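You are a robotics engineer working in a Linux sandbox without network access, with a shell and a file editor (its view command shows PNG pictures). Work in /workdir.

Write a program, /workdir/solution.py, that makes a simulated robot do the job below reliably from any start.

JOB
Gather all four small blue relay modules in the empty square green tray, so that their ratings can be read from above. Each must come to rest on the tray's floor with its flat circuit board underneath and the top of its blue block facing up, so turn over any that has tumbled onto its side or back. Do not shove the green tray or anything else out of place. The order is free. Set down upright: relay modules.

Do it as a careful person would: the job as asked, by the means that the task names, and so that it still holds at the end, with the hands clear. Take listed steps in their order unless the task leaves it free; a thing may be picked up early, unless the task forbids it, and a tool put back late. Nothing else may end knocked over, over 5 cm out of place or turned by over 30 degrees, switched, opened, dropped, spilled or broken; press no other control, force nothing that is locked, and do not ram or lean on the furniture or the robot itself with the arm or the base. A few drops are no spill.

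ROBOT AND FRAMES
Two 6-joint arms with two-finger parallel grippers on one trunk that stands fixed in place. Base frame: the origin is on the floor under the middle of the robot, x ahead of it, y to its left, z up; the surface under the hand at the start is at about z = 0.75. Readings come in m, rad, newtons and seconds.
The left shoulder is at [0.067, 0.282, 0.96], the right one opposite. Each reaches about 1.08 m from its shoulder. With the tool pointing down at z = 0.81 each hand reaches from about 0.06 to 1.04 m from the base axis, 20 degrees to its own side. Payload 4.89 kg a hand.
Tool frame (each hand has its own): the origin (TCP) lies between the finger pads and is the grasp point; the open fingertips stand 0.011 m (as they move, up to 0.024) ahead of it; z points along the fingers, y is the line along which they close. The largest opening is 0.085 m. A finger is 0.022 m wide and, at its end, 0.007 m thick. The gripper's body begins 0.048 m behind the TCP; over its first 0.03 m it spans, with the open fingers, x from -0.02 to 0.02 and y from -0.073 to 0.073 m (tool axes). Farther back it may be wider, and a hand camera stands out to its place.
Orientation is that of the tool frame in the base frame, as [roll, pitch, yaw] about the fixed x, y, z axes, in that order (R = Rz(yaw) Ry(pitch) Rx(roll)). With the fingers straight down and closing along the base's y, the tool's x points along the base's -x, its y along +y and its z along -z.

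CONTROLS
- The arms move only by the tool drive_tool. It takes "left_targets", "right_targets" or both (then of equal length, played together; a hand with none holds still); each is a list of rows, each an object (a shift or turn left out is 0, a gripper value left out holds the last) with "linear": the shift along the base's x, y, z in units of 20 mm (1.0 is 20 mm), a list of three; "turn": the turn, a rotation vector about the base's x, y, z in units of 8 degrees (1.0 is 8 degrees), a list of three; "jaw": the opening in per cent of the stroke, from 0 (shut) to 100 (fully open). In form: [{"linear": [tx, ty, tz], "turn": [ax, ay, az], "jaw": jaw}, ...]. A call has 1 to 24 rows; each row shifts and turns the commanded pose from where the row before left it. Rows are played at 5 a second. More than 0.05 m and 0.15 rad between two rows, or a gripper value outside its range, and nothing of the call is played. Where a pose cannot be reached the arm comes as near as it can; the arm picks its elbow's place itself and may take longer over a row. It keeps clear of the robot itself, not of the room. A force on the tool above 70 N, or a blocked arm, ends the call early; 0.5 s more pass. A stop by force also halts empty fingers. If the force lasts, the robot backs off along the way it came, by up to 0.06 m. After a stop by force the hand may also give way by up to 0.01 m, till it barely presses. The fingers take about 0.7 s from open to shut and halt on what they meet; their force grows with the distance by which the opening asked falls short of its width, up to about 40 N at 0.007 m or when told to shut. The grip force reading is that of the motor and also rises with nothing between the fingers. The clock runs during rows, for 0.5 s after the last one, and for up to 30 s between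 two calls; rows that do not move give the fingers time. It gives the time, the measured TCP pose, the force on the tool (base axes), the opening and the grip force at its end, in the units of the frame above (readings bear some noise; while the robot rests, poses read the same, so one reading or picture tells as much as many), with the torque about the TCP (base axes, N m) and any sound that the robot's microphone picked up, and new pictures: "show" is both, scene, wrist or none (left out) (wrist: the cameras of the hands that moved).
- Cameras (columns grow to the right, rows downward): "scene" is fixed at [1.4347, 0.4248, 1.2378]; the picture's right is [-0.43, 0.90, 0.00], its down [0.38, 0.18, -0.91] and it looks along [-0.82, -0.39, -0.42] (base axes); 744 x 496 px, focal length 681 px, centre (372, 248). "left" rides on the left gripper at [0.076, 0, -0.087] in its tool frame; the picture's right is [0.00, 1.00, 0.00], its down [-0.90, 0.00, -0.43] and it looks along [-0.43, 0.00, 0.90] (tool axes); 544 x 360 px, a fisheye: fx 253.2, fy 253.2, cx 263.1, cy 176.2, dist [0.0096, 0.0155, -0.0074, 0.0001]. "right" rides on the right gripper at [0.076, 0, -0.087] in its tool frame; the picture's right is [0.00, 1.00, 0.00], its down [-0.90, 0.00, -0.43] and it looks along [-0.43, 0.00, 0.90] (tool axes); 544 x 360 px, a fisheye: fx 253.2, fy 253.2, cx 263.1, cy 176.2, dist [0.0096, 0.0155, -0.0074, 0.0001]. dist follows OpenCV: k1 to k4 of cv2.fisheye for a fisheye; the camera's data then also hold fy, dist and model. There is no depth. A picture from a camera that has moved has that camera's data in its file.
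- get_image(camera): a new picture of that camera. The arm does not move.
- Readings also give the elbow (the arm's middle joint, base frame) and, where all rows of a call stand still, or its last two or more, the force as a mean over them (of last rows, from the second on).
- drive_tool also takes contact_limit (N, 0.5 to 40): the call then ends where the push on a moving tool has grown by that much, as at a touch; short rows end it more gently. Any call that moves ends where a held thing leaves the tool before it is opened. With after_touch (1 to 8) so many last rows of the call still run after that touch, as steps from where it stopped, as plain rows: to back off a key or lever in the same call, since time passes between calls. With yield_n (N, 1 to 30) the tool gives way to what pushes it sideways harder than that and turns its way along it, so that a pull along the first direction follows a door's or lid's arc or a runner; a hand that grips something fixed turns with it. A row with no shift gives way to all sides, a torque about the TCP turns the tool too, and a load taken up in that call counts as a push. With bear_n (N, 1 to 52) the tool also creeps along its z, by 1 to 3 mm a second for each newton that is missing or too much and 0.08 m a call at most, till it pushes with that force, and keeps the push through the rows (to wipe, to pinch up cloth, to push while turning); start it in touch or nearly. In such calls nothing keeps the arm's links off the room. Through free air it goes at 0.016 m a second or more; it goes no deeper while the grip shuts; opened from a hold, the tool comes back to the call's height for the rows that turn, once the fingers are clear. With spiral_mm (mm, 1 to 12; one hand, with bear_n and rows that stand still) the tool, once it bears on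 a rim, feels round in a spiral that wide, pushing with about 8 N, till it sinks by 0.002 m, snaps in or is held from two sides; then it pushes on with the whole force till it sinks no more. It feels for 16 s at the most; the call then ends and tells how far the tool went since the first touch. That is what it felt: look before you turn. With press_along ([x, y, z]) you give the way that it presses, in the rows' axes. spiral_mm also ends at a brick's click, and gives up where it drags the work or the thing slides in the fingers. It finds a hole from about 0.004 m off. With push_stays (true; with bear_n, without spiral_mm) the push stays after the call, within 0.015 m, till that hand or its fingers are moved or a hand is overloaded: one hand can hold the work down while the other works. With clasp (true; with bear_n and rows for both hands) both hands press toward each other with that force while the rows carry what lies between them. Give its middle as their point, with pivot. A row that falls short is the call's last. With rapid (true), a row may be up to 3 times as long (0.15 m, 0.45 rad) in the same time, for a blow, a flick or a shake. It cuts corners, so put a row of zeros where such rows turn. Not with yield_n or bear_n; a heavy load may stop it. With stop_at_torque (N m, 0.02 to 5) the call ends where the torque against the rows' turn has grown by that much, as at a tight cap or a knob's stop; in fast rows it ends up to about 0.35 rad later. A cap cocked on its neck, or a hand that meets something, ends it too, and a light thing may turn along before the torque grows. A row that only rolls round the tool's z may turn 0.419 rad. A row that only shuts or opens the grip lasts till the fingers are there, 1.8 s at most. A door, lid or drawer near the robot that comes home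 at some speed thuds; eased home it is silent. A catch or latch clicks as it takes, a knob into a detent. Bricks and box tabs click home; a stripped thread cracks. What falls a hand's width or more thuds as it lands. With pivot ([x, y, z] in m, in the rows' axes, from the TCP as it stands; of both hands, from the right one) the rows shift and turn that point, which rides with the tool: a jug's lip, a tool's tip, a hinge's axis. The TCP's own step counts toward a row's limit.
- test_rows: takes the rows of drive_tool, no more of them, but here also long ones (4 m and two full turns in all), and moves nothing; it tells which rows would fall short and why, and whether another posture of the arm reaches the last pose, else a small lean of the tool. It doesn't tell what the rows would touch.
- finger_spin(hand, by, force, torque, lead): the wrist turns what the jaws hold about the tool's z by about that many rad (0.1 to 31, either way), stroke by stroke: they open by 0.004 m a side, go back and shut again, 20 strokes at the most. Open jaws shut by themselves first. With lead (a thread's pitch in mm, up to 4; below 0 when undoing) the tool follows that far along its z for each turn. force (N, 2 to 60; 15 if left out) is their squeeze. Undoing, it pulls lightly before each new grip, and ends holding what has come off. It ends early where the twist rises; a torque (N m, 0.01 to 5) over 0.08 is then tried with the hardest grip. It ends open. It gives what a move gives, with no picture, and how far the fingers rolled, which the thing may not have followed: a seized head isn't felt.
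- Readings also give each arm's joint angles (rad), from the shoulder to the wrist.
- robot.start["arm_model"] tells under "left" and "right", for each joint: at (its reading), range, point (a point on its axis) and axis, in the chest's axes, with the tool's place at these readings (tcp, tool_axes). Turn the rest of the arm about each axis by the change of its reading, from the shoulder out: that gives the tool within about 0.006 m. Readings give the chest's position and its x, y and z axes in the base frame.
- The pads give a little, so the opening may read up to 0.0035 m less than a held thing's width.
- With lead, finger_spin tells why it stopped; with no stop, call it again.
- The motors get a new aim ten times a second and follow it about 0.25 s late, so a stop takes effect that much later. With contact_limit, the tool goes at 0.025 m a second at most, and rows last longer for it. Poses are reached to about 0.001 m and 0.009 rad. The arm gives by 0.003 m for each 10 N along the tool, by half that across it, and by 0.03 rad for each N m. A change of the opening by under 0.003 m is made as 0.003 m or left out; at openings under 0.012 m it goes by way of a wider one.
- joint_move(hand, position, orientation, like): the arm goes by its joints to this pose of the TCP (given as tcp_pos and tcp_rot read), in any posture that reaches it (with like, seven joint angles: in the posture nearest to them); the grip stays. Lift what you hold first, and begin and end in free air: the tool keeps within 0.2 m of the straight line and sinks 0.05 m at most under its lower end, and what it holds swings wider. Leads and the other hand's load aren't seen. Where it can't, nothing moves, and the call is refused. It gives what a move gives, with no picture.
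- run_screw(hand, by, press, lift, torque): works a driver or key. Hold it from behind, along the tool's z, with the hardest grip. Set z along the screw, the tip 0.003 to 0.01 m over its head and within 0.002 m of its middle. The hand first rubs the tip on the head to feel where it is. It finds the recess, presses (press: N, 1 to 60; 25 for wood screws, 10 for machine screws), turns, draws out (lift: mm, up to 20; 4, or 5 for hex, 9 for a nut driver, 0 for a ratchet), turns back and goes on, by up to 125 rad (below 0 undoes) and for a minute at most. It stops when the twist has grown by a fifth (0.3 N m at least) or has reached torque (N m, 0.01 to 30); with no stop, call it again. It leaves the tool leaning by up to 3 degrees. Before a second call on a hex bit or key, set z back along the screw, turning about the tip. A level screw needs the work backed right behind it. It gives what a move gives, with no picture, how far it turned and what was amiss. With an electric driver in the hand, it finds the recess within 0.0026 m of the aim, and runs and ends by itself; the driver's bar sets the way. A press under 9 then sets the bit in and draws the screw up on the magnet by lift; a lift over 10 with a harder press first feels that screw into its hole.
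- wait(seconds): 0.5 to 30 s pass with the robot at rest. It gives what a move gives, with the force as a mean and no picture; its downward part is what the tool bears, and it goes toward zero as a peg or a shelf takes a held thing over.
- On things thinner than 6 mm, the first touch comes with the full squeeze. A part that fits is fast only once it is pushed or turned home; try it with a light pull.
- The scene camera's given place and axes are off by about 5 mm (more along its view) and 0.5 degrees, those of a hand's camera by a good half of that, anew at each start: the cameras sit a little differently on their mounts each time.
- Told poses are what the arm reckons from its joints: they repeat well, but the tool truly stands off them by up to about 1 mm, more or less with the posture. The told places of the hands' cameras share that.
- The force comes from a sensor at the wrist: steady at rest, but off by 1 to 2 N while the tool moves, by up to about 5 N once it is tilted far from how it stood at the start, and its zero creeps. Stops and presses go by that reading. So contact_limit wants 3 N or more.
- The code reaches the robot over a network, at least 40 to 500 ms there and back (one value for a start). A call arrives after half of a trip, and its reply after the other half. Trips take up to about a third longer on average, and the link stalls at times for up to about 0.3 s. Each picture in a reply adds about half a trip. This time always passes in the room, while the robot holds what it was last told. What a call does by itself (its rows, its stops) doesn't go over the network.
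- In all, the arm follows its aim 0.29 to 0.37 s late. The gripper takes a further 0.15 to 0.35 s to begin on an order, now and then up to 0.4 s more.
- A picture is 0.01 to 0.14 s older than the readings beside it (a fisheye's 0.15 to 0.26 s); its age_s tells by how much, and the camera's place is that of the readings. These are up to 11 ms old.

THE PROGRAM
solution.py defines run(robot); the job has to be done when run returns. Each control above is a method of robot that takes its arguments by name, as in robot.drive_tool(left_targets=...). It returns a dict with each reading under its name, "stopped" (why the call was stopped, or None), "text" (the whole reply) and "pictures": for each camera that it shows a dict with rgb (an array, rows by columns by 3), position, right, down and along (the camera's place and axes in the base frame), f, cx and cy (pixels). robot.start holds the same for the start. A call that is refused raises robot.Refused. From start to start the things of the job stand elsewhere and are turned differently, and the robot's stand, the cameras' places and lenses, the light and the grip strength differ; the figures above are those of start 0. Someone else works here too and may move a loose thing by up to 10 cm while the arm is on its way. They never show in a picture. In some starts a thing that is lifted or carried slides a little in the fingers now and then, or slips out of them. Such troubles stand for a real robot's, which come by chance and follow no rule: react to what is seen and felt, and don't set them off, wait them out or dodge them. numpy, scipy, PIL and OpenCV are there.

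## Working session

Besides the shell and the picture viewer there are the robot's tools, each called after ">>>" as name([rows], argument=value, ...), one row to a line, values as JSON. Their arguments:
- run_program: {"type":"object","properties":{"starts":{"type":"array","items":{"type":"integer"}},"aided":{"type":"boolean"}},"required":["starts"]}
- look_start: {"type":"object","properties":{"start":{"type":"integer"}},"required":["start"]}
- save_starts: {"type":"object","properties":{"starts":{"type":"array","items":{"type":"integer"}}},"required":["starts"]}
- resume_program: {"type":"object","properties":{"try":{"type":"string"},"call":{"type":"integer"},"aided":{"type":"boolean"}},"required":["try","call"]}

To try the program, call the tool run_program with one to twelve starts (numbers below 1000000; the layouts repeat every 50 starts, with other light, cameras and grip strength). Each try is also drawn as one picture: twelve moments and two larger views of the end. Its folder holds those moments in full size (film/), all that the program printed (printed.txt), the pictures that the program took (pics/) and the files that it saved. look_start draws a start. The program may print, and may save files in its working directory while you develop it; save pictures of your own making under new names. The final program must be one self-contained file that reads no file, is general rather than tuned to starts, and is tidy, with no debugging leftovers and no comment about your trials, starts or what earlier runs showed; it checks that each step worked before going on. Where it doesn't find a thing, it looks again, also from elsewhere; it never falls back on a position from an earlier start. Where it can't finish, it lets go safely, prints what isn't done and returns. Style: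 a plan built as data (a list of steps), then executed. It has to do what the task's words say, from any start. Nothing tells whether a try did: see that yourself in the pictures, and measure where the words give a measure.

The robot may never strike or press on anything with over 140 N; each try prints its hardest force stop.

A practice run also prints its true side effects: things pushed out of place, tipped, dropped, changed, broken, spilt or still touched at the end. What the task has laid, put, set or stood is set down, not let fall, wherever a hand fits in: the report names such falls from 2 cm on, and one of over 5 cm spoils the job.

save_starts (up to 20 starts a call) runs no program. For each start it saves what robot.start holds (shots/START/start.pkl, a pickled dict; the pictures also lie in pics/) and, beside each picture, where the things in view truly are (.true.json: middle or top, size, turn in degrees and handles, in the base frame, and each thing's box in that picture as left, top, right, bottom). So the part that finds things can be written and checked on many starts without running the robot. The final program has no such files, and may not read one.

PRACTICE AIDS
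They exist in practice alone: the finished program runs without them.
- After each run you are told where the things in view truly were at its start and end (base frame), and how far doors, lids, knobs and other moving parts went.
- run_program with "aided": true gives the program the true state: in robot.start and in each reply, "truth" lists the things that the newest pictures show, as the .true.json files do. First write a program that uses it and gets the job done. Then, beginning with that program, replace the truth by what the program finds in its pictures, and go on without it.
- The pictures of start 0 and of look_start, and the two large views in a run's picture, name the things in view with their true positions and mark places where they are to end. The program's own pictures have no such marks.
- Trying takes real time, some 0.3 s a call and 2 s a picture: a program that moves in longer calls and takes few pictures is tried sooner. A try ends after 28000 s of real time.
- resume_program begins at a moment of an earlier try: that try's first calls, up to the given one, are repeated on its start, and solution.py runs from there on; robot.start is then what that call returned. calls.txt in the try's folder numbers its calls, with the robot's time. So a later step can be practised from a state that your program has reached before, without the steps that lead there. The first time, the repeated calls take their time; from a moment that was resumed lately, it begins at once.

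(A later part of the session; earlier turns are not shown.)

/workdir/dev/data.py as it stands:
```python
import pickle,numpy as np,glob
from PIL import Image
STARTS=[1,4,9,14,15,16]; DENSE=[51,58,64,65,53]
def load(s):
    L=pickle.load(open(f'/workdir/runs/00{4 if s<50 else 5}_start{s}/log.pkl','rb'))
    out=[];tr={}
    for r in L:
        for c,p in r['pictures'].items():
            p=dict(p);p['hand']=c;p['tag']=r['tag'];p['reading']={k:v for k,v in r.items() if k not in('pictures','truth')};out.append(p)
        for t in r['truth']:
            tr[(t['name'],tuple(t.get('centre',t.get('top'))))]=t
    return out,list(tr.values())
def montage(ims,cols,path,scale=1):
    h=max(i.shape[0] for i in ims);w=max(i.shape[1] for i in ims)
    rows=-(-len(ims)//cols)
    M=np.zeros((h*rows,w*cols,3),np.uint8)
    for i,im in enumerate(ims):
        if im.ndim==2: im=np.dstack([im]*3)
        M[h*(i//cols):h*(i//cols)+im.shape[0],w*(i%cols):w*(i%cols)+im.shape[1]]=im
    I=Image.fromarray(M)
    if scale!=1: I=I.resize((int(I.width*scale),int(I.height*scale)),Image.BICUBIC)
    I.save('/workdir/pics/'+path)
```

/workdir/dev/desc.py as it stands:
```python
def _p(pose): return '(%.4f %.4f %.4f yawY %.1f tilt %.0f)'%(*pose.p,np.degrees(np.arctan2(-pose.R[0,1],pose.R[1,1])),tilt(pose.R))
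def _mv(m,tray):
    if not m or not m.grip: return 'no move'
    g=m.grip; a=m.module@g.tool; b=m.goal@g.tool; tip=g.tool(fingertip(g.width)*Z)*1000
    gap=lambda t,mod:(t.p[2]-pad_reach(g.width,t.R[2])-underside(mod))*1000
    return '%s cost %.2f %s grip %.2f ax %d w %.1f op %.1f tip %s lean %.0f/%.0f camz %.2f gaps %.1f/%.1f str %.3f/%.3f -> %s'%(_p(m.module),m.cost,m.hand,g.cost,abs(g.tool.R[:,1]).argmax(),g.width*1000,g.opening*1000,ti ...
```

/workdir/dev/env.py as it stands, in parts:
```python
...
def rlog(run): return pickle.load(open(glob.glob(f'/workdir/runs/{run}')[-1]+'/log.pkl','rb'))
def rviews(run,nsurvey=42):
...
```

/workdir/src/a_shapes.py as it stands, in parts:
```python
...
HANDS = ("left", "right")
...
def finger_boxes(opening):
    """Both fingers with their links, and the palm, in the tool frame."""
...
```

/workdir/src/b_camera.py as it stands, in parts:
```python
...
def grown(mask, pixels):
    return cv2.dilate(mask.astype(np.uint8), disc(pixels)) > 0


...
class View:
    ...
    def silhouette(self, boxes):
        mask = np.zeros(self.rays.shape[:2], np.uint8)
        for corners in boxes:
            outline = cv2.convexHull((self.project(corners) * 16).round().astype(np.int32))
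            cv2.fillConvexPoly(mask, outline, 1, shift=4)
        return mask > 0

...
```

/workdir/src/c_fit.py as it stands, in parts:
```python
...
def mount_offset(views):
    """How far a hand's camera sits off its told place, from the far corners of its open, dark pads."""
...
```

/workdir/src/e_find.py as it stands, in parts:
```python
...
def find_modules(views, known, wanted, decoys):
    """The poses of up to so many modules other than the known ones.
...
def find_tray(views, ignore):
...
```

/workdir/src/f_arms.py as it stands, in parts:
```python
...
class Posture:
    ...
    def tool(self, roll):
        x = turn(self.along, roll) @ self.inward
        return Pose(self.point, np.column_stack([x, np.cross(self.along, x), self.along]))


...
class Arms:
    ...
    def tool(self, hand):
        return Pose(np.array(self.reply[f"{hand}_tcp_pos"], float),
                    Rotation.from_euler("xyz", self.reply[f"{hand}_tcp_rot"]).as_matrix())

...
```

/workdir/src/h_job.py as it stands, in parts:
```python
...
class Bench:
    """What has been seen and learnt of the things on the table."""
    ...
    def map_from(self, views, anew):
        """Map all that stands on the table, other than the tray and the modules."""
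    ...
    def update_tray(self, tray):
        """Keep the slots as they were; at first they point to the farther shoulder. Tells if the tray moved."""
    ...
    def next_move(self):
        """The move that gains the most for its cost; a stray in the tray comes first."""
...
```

>>> run_program(starts=[102,103,104,105,106,107,108,111,112,113,117,119], aided=true)

```text
start 102: the program did not end by itself; ended at 69 s after 84 calls; force stops 0; side effects: none; picture: runs/011_start102/film.png
truly, at the start (base frame, m): relay module middle [0.806, -0.212, 0.762], turned -51.0 degrees; pin tray top [0.629, 0.177, 0.752], turned -135.0 degrees; relay module middle [0.571, 0.046, 0.758], turned -139.0 degrees; relay module middle [0.663, 0.291, 0.759], turned -111.0 degrees; relay module middle [0.513, 0.033, 0.759], turned -101.0 degrees; fuse carrier middle [0.602, -0.177, 0.813], turned -135.0 degrees; pulse dial middle [0.569, -0.13, 0.805], turned to -60.0 degrees (shut -120.0, open 120.0); driver power plug middle [0.691, -0.091, 0.817], turned -135.0 degrees; fire button middle [0.593, -0.093, 0.797], slid to -0.0 (shut 0.0, open 0.002); auto switch middle [0.617, -0.068, 0.8], turned to 8.0 degrees (shut 8.0, open -8.0); pin tray middle [0.629, 0.177, 0.76], turned -135.0 degrees; arm switch middle [0.641, -0.044, 0.8], turned to 8.0 degrees (shut 8.0, open -8.0); coil driver middle [0.619, -0.11, 0.781], turned -135.0 degrees; usb cable middle [0.625, -0.319, 0.782]; pliers handle middle [0.572, -0.268, 0.755], turned to 0.0 degrees (shut 0.0, open 30.0); power lead middle [0.713, -0.022, 0.788]
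truly, at the end (base frame, m): relay module middle [0.806, -0.212, 0.762], turned -51.0 degrees; pin tray top [0.629, 0.177, 0.752], turned -135.0 degrees; relay module middle [0.571, 0.046, 0.758], turned -139.0 degrees; relay module middle [0.663, 0.291, 0.759], turned -111.0 degrees; relay module middle [0.513, 0.033, 0.759], turned -101.0 degrees; front long box flap middle [1.015, -0.323, 0.889], turned to 229.0 degrees (shut 0.0, open 190.0); volts dial middle [0.786, 0.071, 0.805], turned to 0.0 degrees (shut -120.0, open 120.0); bench power supply middle [0.841, 0.022, 0.812], turned -135.0 degrees; supply power switch middle [0.822, 0.099, 0.78], turned to 8.0 degrees (shut 8.0, open -8.0); soldering iron middle [0.961, 0.178, 0.79], turned -135.0 degrees; matt track curve middle [0.788, -0.48, 0.787], turned -135.0 degrees; brass ball middle [0.898, 0.106, 0.759], turned -135.0 degrees; sensor circuit board middle [0.852, 0.173, 0.758], turned -135.0 degrees; spare steel ball middle [0.919, 0.127, 0.759], turned -135.0 degrees; large steel ball middle [0.906, -0.364, 0.759], turned -135.0 degrees; ball tray middle [0.919, 0.106, 0.76], turned -135.0 degrees
truly, parts that move: pulse dial turns from -120 (shut) to 120 (open) degrees: -60 at the start, -60 to -60 on the way, -60 at the end; fire button slides from 0 (shut) to 2 (open) mm: -0 at the start, -0 to -0 on the way, -0 at the end; auto switch turns from 8 (shut) to -8 (open) degrees: 8 at the start, 8 to 8 on the way, 8 at the end; arm switch turns from 8 (shut) to -8 (open) degrees: 8 at the start, 8 to 8 on the way, 8 at the end; pliers handle turns from 0 (shut) to 30 (open) degrees: 0 at the start, 0 to 0 on the way, 0 at the end; volts dial turns from -120 (shut) to 120 (open) degrees: 0 at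 the start, 0 to 0 on the way, 0 at the end; supply power switch turns from 8 (shut) to -8 (open) degrees: 8 at the start, 8 to 8 on the way, 8 at the end; front long box flap turns from 0 (shut) to 190 (open) degrees: 229 at the start, 229 to 229 on the way, 229 at the end

start 103: the program ran to its end; ended at 847 s after 442 calls; force stops 0; side effects: relay tipped; relay tipped; picture: runs/011_start103/film.png
truly, at the start (base frame, m): relay module middle [0.841, -0.248, 0.762], turned -51.0 degrees; pin tray top [0.665, 0.141, 0.752], turned -135.0 degrees; relay module middle [0.606, 0.011, 0.758], turned -139.0 degrees; relay module middle [0.767, 0.35, 0.759], turned -164.0 degrees; relay module middle [0.396, 0.055, 0.759], turned 135.0 degrees; fuse carrier middle [0.637, -0.213, 0.813], turned -135.0 degrees; pulse dial middle [0.604, -0.165, 0.805], turned to -60.0 degrees (shut -120.0, open 120.0); fire button middle [0.628, -0.129, 0.797], slid to -0.0 (shut 0.0, open 0.002); auto switch middle [0.652, -0.104, 0.8], turned to 8.0 degrees (shut 8.0, open -8.0); pin tray middle [0.665, 0.141, 0.76], turned -135.0 degrees; coil driver middle [0.654, -0.145, 0.781], turned -135.0 degrees; arm switch middle [0.677, -0.08, 0.8], turned to 8.0 degrees (shut 8.0, open -8.0); driver power plug middle [0.726, -0.127, 0.817], turned -135.0 degrees; pliers handle middle [0.607, -0.303, 0.755], turned to 0.0 degrees (shut 0.0, open 30.0); long-nose pliers middle [0.575, -0.315, 0.755], turned 139.0 degrees; usb cable middle [0.661, -0.354, 0.782]
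truly, at the end (base frame, m): relay module middle [0.72, 0.098, 0.758], turned 131.0 degrees; pin tray top [0.664, 0.142, 0.752], turned -135.0 degrees; relay module middle [0.657, 0.115, 0.761], turned 113.0 degrees; relay module middle [0.639, 0.138, 0.761], turned -45.0 degrees; relay module middle [0.69, 0.265, 0.758], turned 180.0 degrees; steel ball middle [0.514, -0.614, 0.798], turned -135.0 degrees; taped coil middle [0.517, -0.59, 0.789], turned -98.0 degrees; speckled track curve middle [0.554, -0.724, 0.787], turned -135.0 degrees; sensor wire middle [0.46, -0.393, 0.754]; sensor wire middle [0.468, -0.393, 0.755]; charcoal track curve middle [0.596, -0.471, 0.783], turned -135.0 degrees; coil lead middle [0.489, -0.38, 0.754]; jumper wire middle [0.656, -0.605, 0.796]; coil lead middle [0.478, -0.373, 0.752]; jumper wire middle [0.669, -0.622, 0.799]; usb plug middle [0.634, -0.53, 0.759], turned 5.0 degrees
truly, parts that move: pulse dial turns from -120 (shut) to 120 (open) degrees: -60 at the start, -60 to -60 on the way, -60 at the end; fire button slides from 0 (shut) to 2 (open) mm: -0 at the start, -0 to -0 on the way, -0 at the end; auto switch turns from 8 (shut) to -8 (open) degrees: 8 at the start, 8 to 8 on the way, 8 at the end; arm switch turns from 8 (shut) to -8 (open) degrees: 8 at the start, 8 to 8 on the way, 8 at the end; pliers handle turns from 0 (shut) to 30 (open) degrees: 0 at the start, 0 to 0 on the way, 0 at the end; volts dial turns from -120 (shut) to 120 (open) degrees: 0 at the start, 0 to 0 on the way, 0 at the end; supply power switch turns from 8 (shut) to -8 (open) degrees: 8 at the start, 8 to 8 on the way, 8 at the end; front long box flap turns from 0 (shut) to 190 (open) degrees: 229 at the start, 229 to 229 on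 the way, 229 at the end
carry: the module slipped out of the fingers
centre_over_module: the module is no longer where it was
centre_over_goal: test drop
centre_over_goal: test drop
carry: the module slipped out of the fingers
Not done: 1 of the relay modules aren't upright in the tray; 0 weren't found.

start 104: the program did not end by itself; ended at 67 s after 84 calls; force stops 0; side effects: none; picture: runs/011_start104/film.png
truly, at the start (base frame, m): relay module middle [0.841, -0.248, 0.762], turned -51.0 degrees; pin tray top [0.665, 0.141, 0.752], turned -135.0 degrees; relay module middle [0.606, 0.011, 0.758], turned -139.0 degrees; relay module middle [0.882, 0.31, 0.759], turned -70.0 degrees; relay module middle [0.407, 0.023, 0.759], turned -31.0 degrees; fuse carrier middle [0.637, -0.213, 0.813], turned -135.0 degrees; pulse dial middle [0.604, -0.165, 0.805], turned to -60.0 degrees (shut -120.0, open 120.0); fire button middle [0.628, -0.129, 0.797], slid to -0.0 (shut 0.0, open 0.002); auto switch middle [0.652, -0.104, 0.8], turned to 8.0 degrees (shut 8.0, open -8.0); coil driver middle [0.654, -0.145, 0.781], turned -135.0 degrees; driver power plug middle [0.726, -0.127, 0.817], turned -135.0 degrees; pliers handle middle [0.607, -0.303, 0.755], turned to 0.0 degrees (shut 0.0, open 30.0); usb cable middle [0.661, -0.354, 0.782]; long-nose pliers middle [0.575, -0.315, 0.755], turned 139.0 degrees; arm switch middle [0.677, -0.08, 0.8], turned to 8.0 degrees (shut 8.0, open -8.0); pin tray middle [0.665, 0.141, 0.76], turned -135.0 degrees
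truly, at the end (base frame, m): relay module middle [0.841, -0.248, 0.762], turned -51.0 degrees; pin tray top [0.665, 0.141, 0.752], turned -135.0 degrees; relay module middle [0.606, 0.011, 0.758], turned -139.0 degrees; relay module middle [0.882, 0.31, 0.759], turned -70.0 degrees; relay module middle [0.407, 0.023, 0.759], turned -31.0 degrees; volts dial middle [0.822, 0.035, 0.805], turned to 0.0 degrees (shut -120.0, open 120.0); supply power switch middle [0.857, 0.064, 0.78], turned to 8.0 degrees (shut 8.0, open -8.0); front long box flap middle [1.051, -0.358, 0.889], turned to 229.0 degrees (shut 0.0, open 190.0); soldering iron middle [0.996, 0.142, 0.79], turned -135.0 degrees; sensor circuit board middle [0.887, 0.138, 0.758], turned -135.0 degrees; bench power supply middle [0.876, -0.013, 0.812], turned -135.0 degrees; coil lead middle [0.715, -0.473, 0.818]; matt track curve middle [0.823, -0.515, 0.787], turned -135.0 degrees; large steel ball middle [0.942, -0.399, 0.759], turned -135.0 degrees; bright copper coil middle [0.722, -0.434, 0.789], turned -11.0 degrees; brass ball middle [0.933, 0.071, 0.759], turned -135.0 degrees
truly, parts that move: pulse dial turns from -120 (shut) to 120 (open) degrees: -60 at the start, -60 to -60 on the way, -60 at the end; fire button slides from 0 (shut) to 2 (open) mm: -0 at the start, -0 to -0 on the way, -0 at the end; auto switch turns from 8 (shut) to -8 (open) degrees: 8 at the start, 8 to 8 on the way, 8 at the end; pliers handle turns from 0 (shut) to 30 (open) degrees: 0 at the start, 0 to 0 on the way, 0 at the end; arm switch turns from 8 (shut) to -8 (open) degrees: 8 at the start, 8 to 8 on the way, 8 at the end; volts dial turns from -120 (shut) to 120 (open) degrees: 0 at the start, 0 to 0 on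 the way, 0 at the end; supply power switch turns from 8 (shut) to -8 (open) degrees: 8 at the start, 8 to 8 on the way, 8 at the end; front long box flap turns from 0 (shut) to 190 (open) degrees: 229 at the start, 229 to 229 on the way, 229 at the end

start 105: the simulator could not run this start; take another

start 106: the simulator could not run this start; take another

start 107: the simulator could not run this start; take another

start 108: the simulator could not run this start; take another

start 111: the program ran to its end; ended at 464 s after 238 calls; force stops 0; side effects: relay tipped; picture: runs/011_start111/film.png
truly, at the start (base frame, m): relay module middle [0.876, -0.283, 0.762], turned -51.0 degrees; pin tray top [0.7, 0.106, 0.752], turned -135.0 degrees; relay module middle [0.642, -0.025, 0.758], turned -139.0 degrees; relay module middle [0.824, 0.329, 0.759], turned -65.0 degrees; relay module middle [0.538, 0.004, 0.759], turned -86.0 degrees; steel ball middle [0.549, -0.649, 0.798], turned -135.0 degrees; taped coil middle [0.552, -0.625, 0.789], turned -98.0 degrees; sensor wire middle [0.617, -0.646, 0.792]; sensor wire middle [0.616, -0.659, 0.791]; sensor wire middle [0.496, -0.428, 0.754]; sensor wire middle [0.504, -0.428, 0.755]; speckled track curve middle [0.589, -0.759, 0.787], turned -135.0 degrees; coil lead middle [0.524, -0.415, 0.754]; charcoal track curve middle [0.631, -0.507, 0.783], turned -135.0 degrees; coil lead middle [0.513, -0.408, 0.752]; jumper pin middle [0.652, -0.639, 0.77], turned 5.0 degrees
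truly, at the end (base frame, m): relay module middle [0.876, -0.283, 0.762], turned -51.0 degrees; pin tray top [0.7, 0.106, 0.752], turned -135.0 degrees; relay module middle [0.642, -0.025, 0.758], turned -139.0 degrees; relay module middle [0.672, 0.103, 0.761], turned -45.0 degrees; relay module middle [0.742, 0.114, 0.76], turned -112.0 degrees; steel ball middle [0.549, -0.649, 0.798], turned -135.0 degrees; taped coil middle [0.552, -0.625, 0.789], turned -98.0 degrees; sensor wire middle [0.496, -0.428, 0.754]; sensor wire middle [0.617, -0.646, 0.792]; sensor wire middle [0.504, -0.428, 0.755]; sensor wire middle [0.616, -0.659, 0.791]; coil lead middle [0.524, -0.415, 0.754]; coil lead middle [0.513, -0.408, 0.752]; charcoal track curve middle [0.631, -0.507, 0.783], turned -135.0 degrees; speckled track curve middle [0.589, -0.759, 0.787], turned -135.0 degrees; jumper pin middle [0.652, -0.639, 0.77], turned 5.0 degrees
truly, parts that move: pulse dial turns from -120 (shut) to 120 (open) degrees: -60 at the start, -60 to -60 on the way, -60 at the end; fire button slides from 0 (shut) to 2 (open) mm: -0 at the start, -0 to -0 on the way, -0 at the end; auto switch turns from 8 (shut) to -8 (open) degrees: 8 at the start, 8 to 8 on the way, 8 at the end; arm switch turns from 8 (shut) to -8 (open) degrees: 8 at the start, 8 to 8 on the way, 8 at the end; pliers handle turns from 0 (shut) to 30 (open) degrees: 0 at the start, 0 to 0 on the way, 0 at the end; volts dial turns from -120 (shut) to 120 (open) degrees: 0 at the start, 0 to 0 on the way, 0 at the end; supply power switch turns from 8 (shut) to -8 (open) degrees: 8 at the start, 8 to 8 on the way, 8 at the end; front long box flap turns from 0 (shut) to 190 (open) degrees: 229 at the start, 229 to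 229 on the way, 229 at the end
centre_over_goal: test drop
Not done: 2 of the relay modules aren't upright in the tray; 2 weren't found.

start 112: the program did not end by itself; ended at 69 s after 84 calls; force stops 0; side effects: none; picture: runs/011_start112/film.png
truly, at the start (base frame, m): relay module middle [0.841, -0.248, 0.762], turned -51.0 degrees; pin tray top [0.665, 0.141, 0.752], turned -135.0 degrees; relay module middle [0.606, 0.011, 0.758], turned -139.0 degrees; relay module middle [0.733, 0.31, 0.759], turned 43.0 degrees; relay module middle [0.504, -0.076, 0.759], turned 164.0 degrees; fuse carrier middle [0.637, -0.213, 0.813], turned -135.0 degrees; pulse dial middle [0.604, -0.165, 0.805], turned to -60.0 degrees (shut -120.0, open 120.0); pin tray middle [0.665, 0.141, 0.76], turned -135.0 degrees; long-nose pliers middle [0.575, -0.315, 0.755], turned 139.0 degrees; pliers handle middle [0.607, -0.303, 0.755], turned to 0.0 degrees (shut 0.0, open 30.0); usb cable middle [0.661, -0.354, 0.782]; fire button middle [0.628, -0.129, 0.797], slid to -0.0 (shut 0.0, open 0.002); coil lead middle [0.489, -0.38, 0.754]; coil lead middle [0.478, -0.373, 0.752]; two-pin connector middle [0.642, -0.346, 0.752], turned -136.0 degrees; sensor wire middle [0.468, -0.393, 0.755]
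truly, at the end (base frame, m): relay module middle [0.841, -0.248, 0.762], turned -51.0 degrees; pin tray top [0.665, 0.141, 0.752], turned -135.0 degrees; relay module middle [0.606, 0.011, 0.758], turned -139.0 degrees; relay module middle [0.733, 0.31, 0.759], turned 43.0 degrees; relay module middle [0.504, -0.076, 0.759], turned 164.0 degrees; volts dial middle [0.822, 0.035, 0.805], turned to 0.0 degrees (shut -120.0, open 120.0); supply power switch middle [0.857, 0.064, 0.78], turned to 8.0 degrees (shut 8.0, open -8.0); front long box flap middle [1.051, -0.358, 0.889], turned to 229.0 degrees (shut 0.0, open 190.0); soldering iron middle [0.996, 0.142, 0.79], turned -135.0 degrees; sensor circuit board middle [0.887, 0.138, 0.758], turned -135.0 degrees; bench power supply middle [0.876, -0.013, 0.812], turned -135.0 degrees; coil lead middle [0.715, -0.473, 0.818]; matt track curve middle [0.823, -0.515, 0.787], turned -135.0 degrees; large steel ball middle [0.942, -0.399, 0.759], turned -135.0 degrees; bright copper coil middle [0.722, -0.434, 0.789], turned -11.0 degrees; brass ball middle [0.933, 0.071, 0.759], turned -135.0 degrees
truly, parts that move: pulse dial turns from -120 (shut) to 120 (open) degrees: -60 at the start, -60 to -60 on the way, -60 at the end; pliers handle turns from 0 (shut) to 30 (open) degrees: 0 at the start, 0 to 0 on the way, 0 at the end; fire button slides from 0 (shut) to 2 (open) mm: -0 at the start, -0 to -0 on the way, -0 at the end; auto switch turns from 8 (shut) to -8 (open) degrees: 8 at the start, 8 to 8 on the way, 8 at the end; arm switch turns from 8 (shut) to -8 (open) degrees: 8 at the start, 8 to 8 on the way, 8 at the end; volts dial turns from -120 (shut) to 120 (open) degrees: 0 at the start, 0 to 0 on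 the way, 0 at the end; supply power switch turns from 8 (shut) to -8 (open) degrees: 8 at the start, 8 to 8 on the way, 8 at the end; front long box flap turns from 0 (shut) to 190 (open) degrees: 229 at the start, 229 to 229 on the way, 229 at the end

start 113: the program ran to its end; ended at 540 s after 325 calls; force stops 0; side effects: none; picture: runs/011_start113/film.png
truly, at the start (base frame, m): relay module middle [0.806, -0.212, 0.762], turned -51.0 degrees; pin tray top [0.629, 0.177, 0.752], turned -135.0 degrees; relay module middle [0.571, 0.046, 0.758], turned -139.0 degrees; relay module middle [0.707, 0.413, 0.759], turned 146.0 degrees; relay module middle [0.397, -0.118, 0.759], turned 11.0 degrees; steel ball middle [0.478, -0.579, 0.798], turned -135.0 degrees; taped coil middle [0.482, -0.555, 0.789], turned -98.0 degrees; sensor wire middle [0.545, -0.588, 0.791]; sensor wire middle [0.546, -0.576, 0.792]; speckled track curve middle [0.518, -0.689, 0.787], turned -135.0 degrees; pin tray middle [0.629, 0.177, 0.76], turned -135.0 degrees; jumper wire middle [0.621, -0.569, 0.796]; jumper wire middle [0.633, -0.587, 0.799]; jumper wire middle [0.636, -0.575, 0.791]; charcoal track curve middle [0.56, -0.436, 0.783], turned -135.0 degrees; controller board middle [0.603, -0.548, 0.757], turned 5.0 degrees
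truly, at the end (base frame, m): relay module middle [0.63, 0.201, 0.761], turned -65.0 degrees; pin tray top [0.629, 0.177, 0.752], turned -135.0 degrees; relay module middle [0.657, 0.18, 0.761], turned 132.0 degrees; relay module middle [0.623, 0.217, 0.761], turned 115.0 degrees; relay module middle [0.601, 0.171, 0.761], turned 135.0 degrees; coil lead middle [0.448, -0.531, 0.796]; steel ball middle [0.478, -0.579, 0.798], turned -135.0 degrees; taped coil middle [0.482, -0.555, 0.789], turned -98.0 degrees; sensor wire middle [0.545, -0.588, 0.791]; sensor wire middle [0.546, -0.576, 0.792]; speckled track curve middle [0.518, -0.689, 0.787], turned -135.0 degrees; jumper wire middle [0.621, -0.569, 0.796]; jumper wire middle [0.633, -0.587, 0.799]; charcoal track curve middle [0.56, -0.436, 0.783], turned -135.0 degrees; jumper wire middle [0.636, -0.575, 0.791]; controller board middle [0.603, -0.548, 0.757], turned 5.0 degrees
truly, parts that move: pulse dial turns from -120 (shut) to 120 (open) degrees: -60 at the start, -60 to -60 on the way, -60 at the end; fire button slides from 0 (shut) to 2 (open) mm: -0 at the start, -0 to -0 on the way, -0 at the end; auto switch turns from 8 (shut) to -8 (open) degrees: 8 at the start, 8 to 8 on the way, 8 at the end; arm switch turns from 8 (shut) to -8 (open) degrees: 8 at the start, 8 to 8 on the way, 8 at the end; pliers handle turns from 0 (shut) to 30 (open) degrees: 0 at the start, 0 to 0 on the way, 0 at the end; volts dial turns from -120 (shut) to 120 (open) degrees: 0 at the start, 0 to 0 on the way, 0 at the end; supply power switch turns from 8 (shut) to -8 (open) degrees: 8 at the start, 8 to 8 on the way, 8 at the end; front long box flap turns from 0 (shut) to 190 (open) degrees: 229 at the start,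 229 to 229 on the way, 229 at the end
carry: the module slipped out of the fingers
centre_over_goal: test drop
centre_over_goal: test drop
All four relay modules stand upright in the tray.

start 117: the simulator could not run this start; take another

start 119: the simulator could not run this start; take another
```

```bash
cd /workdir; ls -la runs/011_start102 runs/011_start105 2>&1 | head -20; cat runs/011_start102/printed.txt; tail -3 runs/011_start102/calls.txt; free -m; cat /sys/fs/cgroup/memory.max /sys/fs/cgroup/memory.peak /sys/fs/cgroup/memory.events 2>/dev/null; df -h /workdir | tail -1; du -sh runs; dmesg 2>/dev/null | tail -5
cd dev; cat > t29.py <<'EOF'
from env import *
import resource,tracemalloc
V,tr=rviews('011_start111'); V=V[:42]
tracemalloc.start()
def m(s):
    print(s,[round(x/1e6) for x in tracemalloc.get_traced_memory()],'rss',resource.getrusage(0).ru_maxrss//1000,'cpu %.1f'%time.process_time()); tracemalloc.reset_peak()
m('load')
mount_offset([v for v in V if v.hand=='left']); m('mount')
B=Bench(); B.update_tray(find_tray(V,[])); m('tray')
B.modules=find_modules(V,[],4,[]); m('mods')
B.map_from(V,True); m('map')
B.next_move(); m('move')
EOF
OMP_NUM_THREADS=1 python t29.py
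```

```text
runs/011_start102:
total 1684
drwxr-xr-x  4 agent agent    4096 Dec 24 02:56 .
drwxr-xr-x 45 agent agent    4096 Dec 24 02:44 ..
-rw-r--r--  1 agent agent    1576 Jan  1  1970 calls.txt
drwxr-xr-x  2 agent agent    4096 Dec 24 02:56 film
-rw-r--r--  1 agent agent 1633500 Jan  1  1970 film.png
drwxr-xr-x  2 agent agent    4096 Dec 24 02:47 pics
-rw-r--r--  1 agent agent       0 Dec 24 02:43 printed.txt
-rw-r--r--  1 agent agent   69263 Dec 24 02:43 solution.py

runs/011_start105:
total 84
drwxr-xr-x  4 agent agent  4096 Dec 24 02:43 .
drwxr-xr-x 45 agent agent  4096 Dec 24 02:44 ..
drwxr-xr-x  2 agent agent  4096 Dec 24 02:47 .link
drwxr-xr-x  2 agent agent  4096 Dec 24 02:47 pics
-rw-r--r--  1 agent agent     0 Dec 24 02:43 printed.txt
-rw-r--r--  1 agent agent 69263 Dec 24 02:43 solution.py
82 68.7 s wait
83 68.8 s get_image
84 69.0 s get_image
               total        used        free      shared  buff/cache   available
Mem:            3984         344        3555          13         308        3639
Swap:              0           0           0
/dev/vda        252G  4.2G   78G   6% /
2.6G	runs
load [0, 0] rss 397 cpu 1.3
mount [0, 111] rss 397 cpu 1.7
tray [2, 39] rss 397 cpu 2.6
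mods [2, 49] rss 397 cpu 80.8
map [4, 365] rss 601 cpu 146.2
move [4, 85] rss 601 cpu 191.7
```

```bash
cd /workdir; rm -rf runs/011_start10[245678] runs/011_start11[279]; cut -c1-170 runs/011_start111/notes.txt | grep -v "feel\|lower\|close\|draw_out\|carry\|centre_over\|set_down\|release"
```

```text
  84    78    mount_offset [ 0.1 -0.2 -0.9]
  84    78    mount_offset [-0.   1.8 -0.9]
  84    78    track tray d [-1.2  0.3  0. ] 0.0deg m 0.91 (0.7004 0.1056 0.7500 yawY 45.0 tilt 0)
  84    78    module_at (0.8239 0.3285 0.7587 yawY -65.2 tilt 0) m 0.92 err [-0.1 -0.5 -0.3] yaw -65 tilt 0
  84    78    module_at (0.5562 -0.5273 0.7899 yawY -28.4 tilt 25) m 0.55 err [-319.8 -244.3   27.9] yaw -51 tilt 0
  84    78    module_at (0.6754 -0.4472 0.8031 yawY 101.9 tilt 180) m 0.59 err [-200.6 -164.2   41.1] yaw -51 tilt 0
  84    78    module_at (0.8773 -0.2821 0.7603 yawY -50.9 tilt 0) m 0.47 err [ 1.3  0.9 -1.7] yaw -51 tilt 0
  84    78    module_at (0.5713 -0.5086 0.8038 yawY 138.3 tilt 153) m 0.55 err [-304.7 -225.6   41.8] yaw -51 tilt 0
  84    78    module_at (0.7075 -0.4421 0.7922 yawY 87.0 tilt 164) m 0.66 err [-168.5 -159.1   30.2] yaw -51 tilt 0
  84    78    module_at (0.6737 -0.4518 0.8129 yawY 152.4 tilt 97) m 0.51 err [-202.3 -168.8   50.9] yaw -51 tilt 0
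  84    78    module_at (0.6805 -0.4461 0.8123 yawY -80.8 tilt 0) m 0.60 err [-195.5 -163.1   50.3] yaw -51 tilt 0
  84    78    module_at (0.7078 -0.4421 0.7922 yawY 86.9 tilt 164) m 0.66 err [-168.2 -159.1   30.2] yaw -51 tilt 0
  84    78    module_at (0.6718 -0.5626 0.7581 yawY 172.5 tilt 94) m 0.68 err [-204.2 -279.6   -3.9] yaw -51 tilt 0
  84    78    module_at (0.5527 -0.5398 0.7988 yawY -21.8 tilt 23) m 0.57 err [-323.3 -256.8   36.8] yaw -51 tilt 0
  84    78    module_at (0.6608 -0.4475 0.7975 yawY -76.6 tilt 2) m 0.61 err [-215.2 -164.5   35.5] yaw -51 tilt 0
  84    78    module_at (0.5384 0.0033 0.7587 yawY -86.8 tilt 0) m 0.72 err [ 0.4 -0.7 -0.3] yaw -86 tilt 0
  84    78    module_at (0.5872 -0.4919 0.8066 yawY 134.7 tilt 155) m 0.57 err [-288.8 -208.9   44.6] yaw -51 tilt 0
  84    78    module_at (0.6419 -0.0249 0.7581 yawY 40.8 tilt 94) m 0.63 err [-0.1  0.1  0.1] yaw -139 tilt 94
  84    78    module_at (0.8778 -0.2819 0.7587 yawY -50.7 tilt 0) m 0.48 err [ 1.8  1.1 -3.3] yaw -51 tilt 0
  84    78    module_at (0.6180 -0.3576 0.7581 yawY -152.4 tilt 94) m 0.47 err [-258.   -74.6   -3.9] yaw -51 tilt 0
  84    78    module_at (0.6698 -0.2061 0.8025 yawY -9.2 tilt 0) m 0.56 err [  27.8 -181.1   44.5] yaw -139 tilt 94
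  84    78    module_at (0.6271 -0.3865 0.7530 yawY 46.2 tilt 89) m 0.47 err [-248.9 -103.5   -9. ] yaw -51 tilt 0
  84    78    module_at (0.6715 -0.1520 0.7970 yawY 42.3 tilt 26) m 0.59 err [  29.5 -127.    39. ] yaw -139 tilt 94
  84    78 MOVE (0.8239 0.3285 0.7587 yawY -65.2 tilt 0) cost 0.73 left grip 0.02 ax 0 w 15.0 op 30.0 tip [ 0.   3.  -2.5] lean 0/0 camz 0.00 gaps 6.2/6.2 str 0.663/0.581
 102   107    module_at (0.8239 0.3285 0.7587 yawY -65.2 tilt 0) m 0.94 err [-0.1 -0.5 -0.3] yaw -65 tilt 0
 102   107 inspect left tcp [0.8812 0.2711 0.8903] w 85.0 F [0.3, -0.5, 0.4] 
 102   107 MOVE (0.8239 0.3285 0.7587 yawY -65.2 tilt 0) cost 0.73 left grip 0.02 ax 0 w 15.0 op 30.0 tip [ 0.   3.  -2.5] lean 0/0 camz 0.00 gaps 6.2/6.2 str 0.663/0.581
 108   131    track mod d [-0.2 -0.7  0. ] 0.0deg m 0.97 err [-0.3 -1.1 -0.3] yaw -65 tilt 0
 118   151    track tray d [-0.2 -0.4  0. ] 0.0deg m 0.99 (0.7003 0.1052 0.7500 yawY -45.1 tilt 0)
 136   181    track tray d [ 0.2 -3.5  0. ] 0.1deg m 0.99 (0.7004 0.1046 0.7500 yawY 45.1 tilt 0)
 136   181    module_at (0.6723 0.1016 0.7605 yawY -45.1 tilt 0) m 0.95 err [ 0.3 -1.4 -0.5] yaw -45 tilt 0
 136   181 inspect left tcp [0.6628 0.1783 0.8903] w 85.0 F [0.7, -0.6, 0.1] 
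 136   181 MOVE (0.5384 0.0033 0.7587 yawY -86.8 tilt 0) cost 1.63 left grip 0.51 ax 0 w 15.0 op 30.0 tip [ 0.  -4.5 -4. ] lean 0/0 camz 0.00 gaps 4.7/4.7 str 0.520/0.593
 149   210    module_at (0.5383 0.0023 0.7587 yawY -86.5 tilt 0) m 0.95 err [ 0.3 -1.7 -0.3] yaw -86 tilt 0
 149   210 inspect left tcp [0.5191 0.0829 0.8896] w 85.0 F [0.6, -0.7, 0.3] 
 149   210 MOVE (0.5383 0.0023 0.7587 yawY -86.5 tilt 0) cost 1.63 left grip 0.51 ax 0 w 15.0 op 30.0 tip [ 0.  -4.5 -4. ] lean 0/0 camz 0.00 gaps 4.7/4.7 str 0.521/0.593
 155   234    track mod d [-0.6  0.6  0. ] 0.1deg m 0.97 err [-0.2 -1.1 -0.3] yaw -86 tilt 0
 166   258 DROP 1
 180   278 LOOKED
 180   278 MOVE (0.6718 -0.5626 0.7581 yawY 172.5 tilt 94) cost 22.15 right grip 5.26 ax 1 w 30.3 op 45.3 tip [ 4.3 -2.7 -0.7] lean 57/37 camz 0.84 gaps 3.2/1.3 str 0.784
 195   308    module_at (0.6707 -0.5632 0.7581 yawY 174.1 tilt 94) m 0.64 err [-205.3 -280.2   -3.9] yaw -51 tilt 0
 195   308    module_at (0.6820 -0.4809 0.8073 yawY -177.8 tilt 83) m 0.48 err [-194.  -197.9   45.3] yaw -51 tilt 0
 195   308    module_at (0.6721 -0.5636 0.7558 yawY 172.0 tilt 82) m 0.67 err [-203.9 -280.6   -6.2] yaw -51 tilt 0
 195   308    module_at (0.8719 -0.2876 0.7571 yawY -18.9 tilt 106) m 0.00 err [-4.1 -4.6 -4.9] yaw -51 tilt 0
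 195   308    module_at none
 195   308    module_at (0.6707 -0.5632 0.7581 yawY 174.1 tilt 94) m 0.64 err [-205.3 -280.2   -3.9] yaw -51 tilt 0
 195   308    module_at none
 195   308    module_at (0.6768 -0.4836 0.7877 yawY 161.7 tilt 94) m 0.44 err [-199.2 -200.6   25.7] yaw -51 tilt 0
 195   308    module_at (0.6626 -0.4407 0.7823 yawY 34.8 tilt 116) m 0.48 err [-213.4 -157.7   20.3] yaw -51 tilt 0
 195   308    module_at none
 195   308    module_at (0.8557 -0.7401 0.7695 yawY 105.1 tilt 14) m 0.59 err [ -20.3 -457.1    7.5] yaw -51 tilt 0
 195   308    module_at (0.5478 -0.5538 0.7964 yawY -20.9 tilt 167) m 0.73 err [-328.2 -270.8   34.4] yaw -51 tilt 0
 195   308    module_at (0.5468 -0.5542 0.7939 yawY -19.3 tilt 168) m 0.74 err [-329.2 -271.2   31.9] yaw -51 tilt 0
 195   308 inspect right tcp [ 0.648  -0.485   0.8902] w 85.0 F [0.0, -0.6, 0.3] 
 195   308 MOVE (0.5468 -0.5542 0.7939 yawY -19.3 tilt 168) cost 26.08 right grip 1.47 ax 1 w 39.0 op 54.0 tip [-2.3  0.  -1.2] lean 52/22 camz -0.79 gaps 1.2/1.8 str 0.2
 209   349    module_at (0.5473 -0.5585 0.8093 yawY 158.7 tilt 7) m 0.61 err [-328.7 -275.5   47.3] yaw -51 tilt 0
 209   349    module_at (0.6797 -0.4857 0.8144 yawY -177.5 tilt 86) m 0.47 err [-196.3 -202.7   52.4] yaw -51 tilt 0
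 209   349    module_at (0.5464 -0.5563 0.8025 yawY 159.0 tilt 0) m 0.57 err [-329.6 -273.3   40.5] yaw -51 tilt 0
 209   349    module_at (0.5470 -0.5610 0.8119 yawY 158.9 tilt 0) m 0.62 err [-329.  -278.    49.9] yaw -51 tilt 0
 209   349    module_at (0.6056 -0.4806 0.8023 yawY 124.8 tilt 147) m 0.53 err [-270.4 -197.6   40.3] yaw -51 tilt 0
 209   349    module_at (0.5463 -0.5568 0.8032 yawY 159.1 tilt 0) m 0.57 err [-329.7 -273.8   41.2] yaw -51 tilt 0
 209   349    module_at (0.6764 -0.5641 0.7478 yawY -62.8 tilt 123) m 0.00 err [-199.6 -281.1  -14.2] yaw -51 tilt 0
 209   349    module_at (0.6302 -0.4616 0.7905 yawY 109.3 tilt 149) m 0.62 err [-245.8 -178.6   28.5] yaw -51 tilt 0
 209   349    module_at none
 209   349    module_at none
 209   349    module_at (0.8409 -0.7417 0.7687 yawY 126.7 tilt 127) m 0.61 err [ -35.1 -458.7    6.7] yaw -51 tilt 0
 209   349 inspect right tcp [ 0.5303 -0.4748  0.9217] w 85.0 F [0.0, -0.6, 0.6] 
 209   349 MOVE (0.7078 -0.4421 0.7922 yawY 86.9 tilt 164) cost 48.60 right grip 7.94 ax 1 w 39.0 op 46.0 tip [-0.3  0.  -5.1] lean 59/36 camz 0.82 gaps 1.2/2.3 str 0.543
 222   390    module_at (0.7004 -0.4453 0.7994 yawY 91.5 tilt 167) m 0.54 err [-175.6 -162.3   37.4] yaw -51 tilt 0
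 222   390    module_at (0.6711 -0.5636 0.7525 yawY 172.7 tilt 83) m 0.00 err [-204.9 -280.6   -9.5] yaw -51 tilt 0
 222   390    module_at (0.6676 -0.4569 0.8114 yawY -4.9 tilt 76) m 0.44 err [-208.4 -173.9   49.4] yaw -51 tilt 0
 222   390    module_at (0.7019 -0.4443 0.8061 yawY -87.8 tilt 17) m 0.64 err [-174.1 -161.3   44.1] yaw -51 tilt 0
 222   390    module_at (0.7008 -0.4446 0.8082 yawY -87.4 tilt 17) m 0.64 err [-175.2 -161.6   46.2] yaw -51 tilt 0
 222   390    module_at (0.6690 -0.4492 0.7985 yawY 104.7 tilt 164) m 0.53 err [-207.  -166.2   36.5] yaw -51 tilt 0
 222   390    module_at none
 222   390    module_at none
 222   390    module_at (0.6825 -0.4477 0.8014 yawY -80.0 tilt 165) m 0.50 err [-193.5 -164.7   39.4] yaw -51 tilt 0
 222   390    module_at (0.8762 -0.2853 0.7631 yawY -52.0 tilt 0) m 0.63 err [ 0.2 -2.3  1.1] yaw -51 tilt 0
 222   390    module_at none
 222   390    module_at (0.6208 -0.3622 0.7581 yawY -149.1 tilt 94) m 0.48 err [-255.2  -79.2   -3.9] yaw -51 tilt 0
 222   390    module_at (0.6206 -0.3619 0.7581 yawY -149.3 tilt 94) m 0.48 err [-255.4  -78.9   -3.9] yaw -51 tilt 0
 222   390    module_at (0.6737 -0.3491 0.7584 yawY 51.1 tilt 95) m 0.48 err [-202.3  -66.1   -3.6] yaw -51 tilt 0
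 222   390    module_at (0.6710 -0.4846 0.7949 yawY 83.2 tilt 115) m 0.43 err [-205.  -201.6   32.9] yaw -51 tilt 0
 222   390    module_at none
 222   390    module_at (0.6706 -0.3458 0.7573 yawY 54.0 tilt 88) m 0.48 err [-205.4  -62.8   -4.7] yaw -51 tilt 0
 222   390    module_at none
 222   390 inspect right tcp [ 0.6689 -0.3706  0.8897] w 85.0 F [-0.2, -0.5, 0.1] 
 222   390 MOVE (0.8762 -0.2853 0.7631 yawY -52.0 tilt 0) cost 3.10 right grip 1.43 ax 0 w 15.0 op 30.0 tip [ 0.  -7.5 -4. ] lean 0/0 camz 0.00 gaps 4.7/4.7 str 0.713/0.6
 235   437    module_at (0.8766 -0.2817 0.7603 yawY -51.2 tilt 0) m 0.52 err [ 0.6  1.3 -1.7] yaw -51 tilt 0
 235   437    module_at (0.8766 -0.2817 0.7603 yawY -51.2 tilt 0) m 0.52 err [ 0.6  1.3 -1.7] yaw -51 tilt 0
 235   437    module_at (0.8766 -0.2817 0.7603 yawY -51.2 tilt 0) m 0.52 err [ 0.6  1.3 -1.7] yaw -51 tilt 0
 235   437    module_at none
 235   437    module_at (0.6669 -0.3482 0.7428 yawY 39.3 tilt 87) m 0.00 err [-209.1  -65.2  -19.2] yaw -51 tilt 0
 235   437    module_at (0.6761 -0.3493 0.7581 yawY -132.1 tilt 94) m 0.59 err [-199.9  -66.3   -3.9] yaw -51 tilt 0
 235   437    module_at none
 235   437    module_at none
 235   437    module_at none
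 235   437    module_at (0.6675 -0.3484 0.7433 yawY 39.7 tilt 84) m 0.00 err [-208.5  -65.4  -18.7] yaw -51 tilt 0
 235   437    module_at none
 235   437    module_at (0.9397 -0.3042 0.7887 yawY 175.8 tilt 99) m 0.48 err [ 63.7 -21.2  26.7] yaw -51 tilt 0
 235   437    module_at none
 235   437    module_at (0.6735 -0.2262 0.7955 yawY 31.5 tilt 96) m 0.48 err [  31.5 -201.2   37.5] yaw -139 tilt 94
 235   437    module_at (0.6600 -0.2185 0.7880 yawY 27.5 tilt 94) m 0.58 err [  18.  -193.5   30. ] yaw -139 tilt 94
 235   437 inspect right tcp [ 0.8216 -0.2257  0.8904] w 85.0 F [0.1, -0.5, 0.0] 
 235   437 MOVE no move
cpu 275
```

```bash
cd /workdir/dev; cat > t27.py <<'EOF'
from env import *
V,tr=rviews('011_start111')
W=[V[14],V[15],V[13]]+[v for v in V if 222<v.call<=235][:1]
montage([v.rgb.astype(np.uint8) for v in W],2,'t27.png',1.5)
for v in W:
    pads=v.silhouette([v.tool(c) for c in finger_boxes(v.opening)]); pads=~grown(~pads,4)
    print(v.hand,np.median(v.rgb[pads],0),v.rgb[pads].mean(0),v.rgb[v.visible].mean(0))
EOF
OMP_NUM_THREADS=1 python t27.py
```

```text
left [70. 64. 57.] [76.9139 71.1874 64.8037] [160.4252 139.9137 117.4992]
right [130. 128. 120.] [142.6093 140.7004 133.5047] [234.5068 234.1434 229.1539]
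right [143. 140. 133.] [154.9544 152.0998 144.1496] [240.9918 240.8193 237.56  ]
right [108. 106. 100.] [121.3613 119.5964 113.7186] [224.4607 224.2865 217.2195]
```

View /workdir/pics/t27.png

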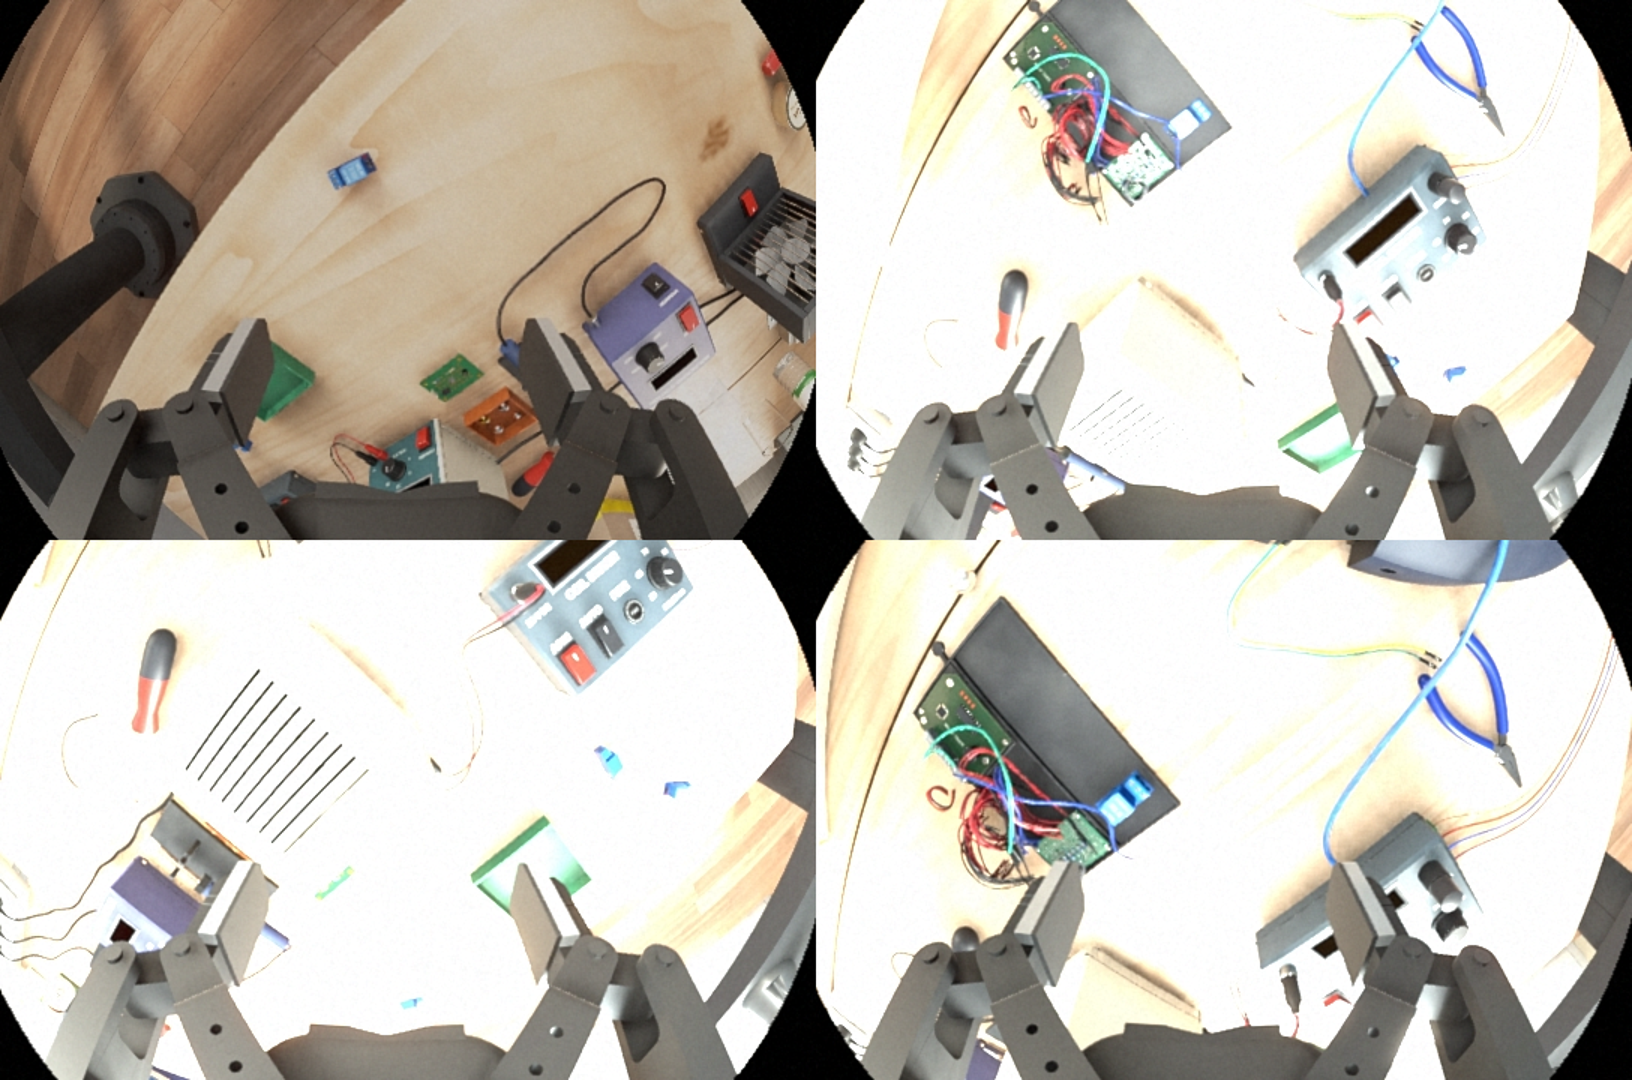

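```bash
cd /workdir/dev; cat > t30.py <<'EOF'
from env import *
ims=[]
for d in sorted(glob.glob('/workdir/runs/0*')):
    run=d.split('/')[-1]
    if int(run[:3]) in (2,3,9,10,7): continue
    L=rlog(run); s=run
    for h in HANDS:
        P=[r['pictures'][h]['rgb'] for n,k,r in L if h in r['pictures']]
        s+='  %s start %d sat %.2f | later %s'%(h,np.median(P[0][40:200,100:440,1]),np.mean([(p[40:200,100:440,1]>250).mean() for p in P[1:]]),[int(np.median(p[40:200,100:440,1])) for p in P[1::7]][:6])
    print(s,L[0][2]['left_tcp_pos'],L[0][2]['right_tcp_pos'])
    if run in('011_start111','011_start113'): ims+=[L[0][2]['pictures'][h]['rgb'] for h in ('left','right','scene')]
montage(ims,3,'t30.png',0.7)
EOF
OMP_NUM_THREADS=1 python t30.py; ls ../shots
```

```text
0
1
10
11
12
13
14
15
16
17
18
19
2
3
4
5
6
7
8
9Traceback (most recent call last):
  File "/workdir/dev/t30.py", line 8, in <module>
    P=[r['pictures'][h]['rgb'] for n,k,r in L if h in r['pictures']]
                                   ^^^^^
ValueError: too many values to unpack (expected 3)
```

View /workdir/pics/t30.png

```text
The path /workdir/pics/t30.png does not exist. Please provide a valid path.
```

```bash
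cd /workdir/dev; sed -i 's/(2,3,9,10,7)/(0,1,2,3,9,10,7)/' t30.py; OMP_NUM_THREADS=1 python t30.py; ls ../runs | head -8; cat data.py | head -12
```

```text
002_start0
003_start0
004_start1
004_start14
004_start15
004_start16
004_start4
004_start9
import pickle,numpy as np,glob
from PIL import Image
STARTS=[1,4,9,14,15,16]; DENSE=[51,58,64,65,53]
def load(s):
    L=pickle.load(open(f'/workdir/runs/00{4 if s<50 else 5}_start{s}/log.pkl','rb'))
    out=[];tr={}
    for r in L:
        for c,p in r['pictures'].items():
            p=dict(p);p['hand']=c;p['tag']=r['tag'];p['reading']={k:v for k,v in r.items() if k not in('pictures','truth')};out.append(p)
        for t in r['truth']:
            tr[(t['name'],tuple(t.get('centre',t.get('top'))))]=t
    return out,list(tr.values())Traceback (most recent call last):
  File "/workdir/dev/t30.py", line 8, in <module>
    P=[r['pictures'][h]['rgb'] for n,k,r in L if h in r['pictures']]
                                   ^^^^^
ValueError: too many values to unpack (expected 3)
```

View /workdir/pics/t30.png

```text
The path /workdir/pics/t30.png does not exist. Please provide a valid path.
```

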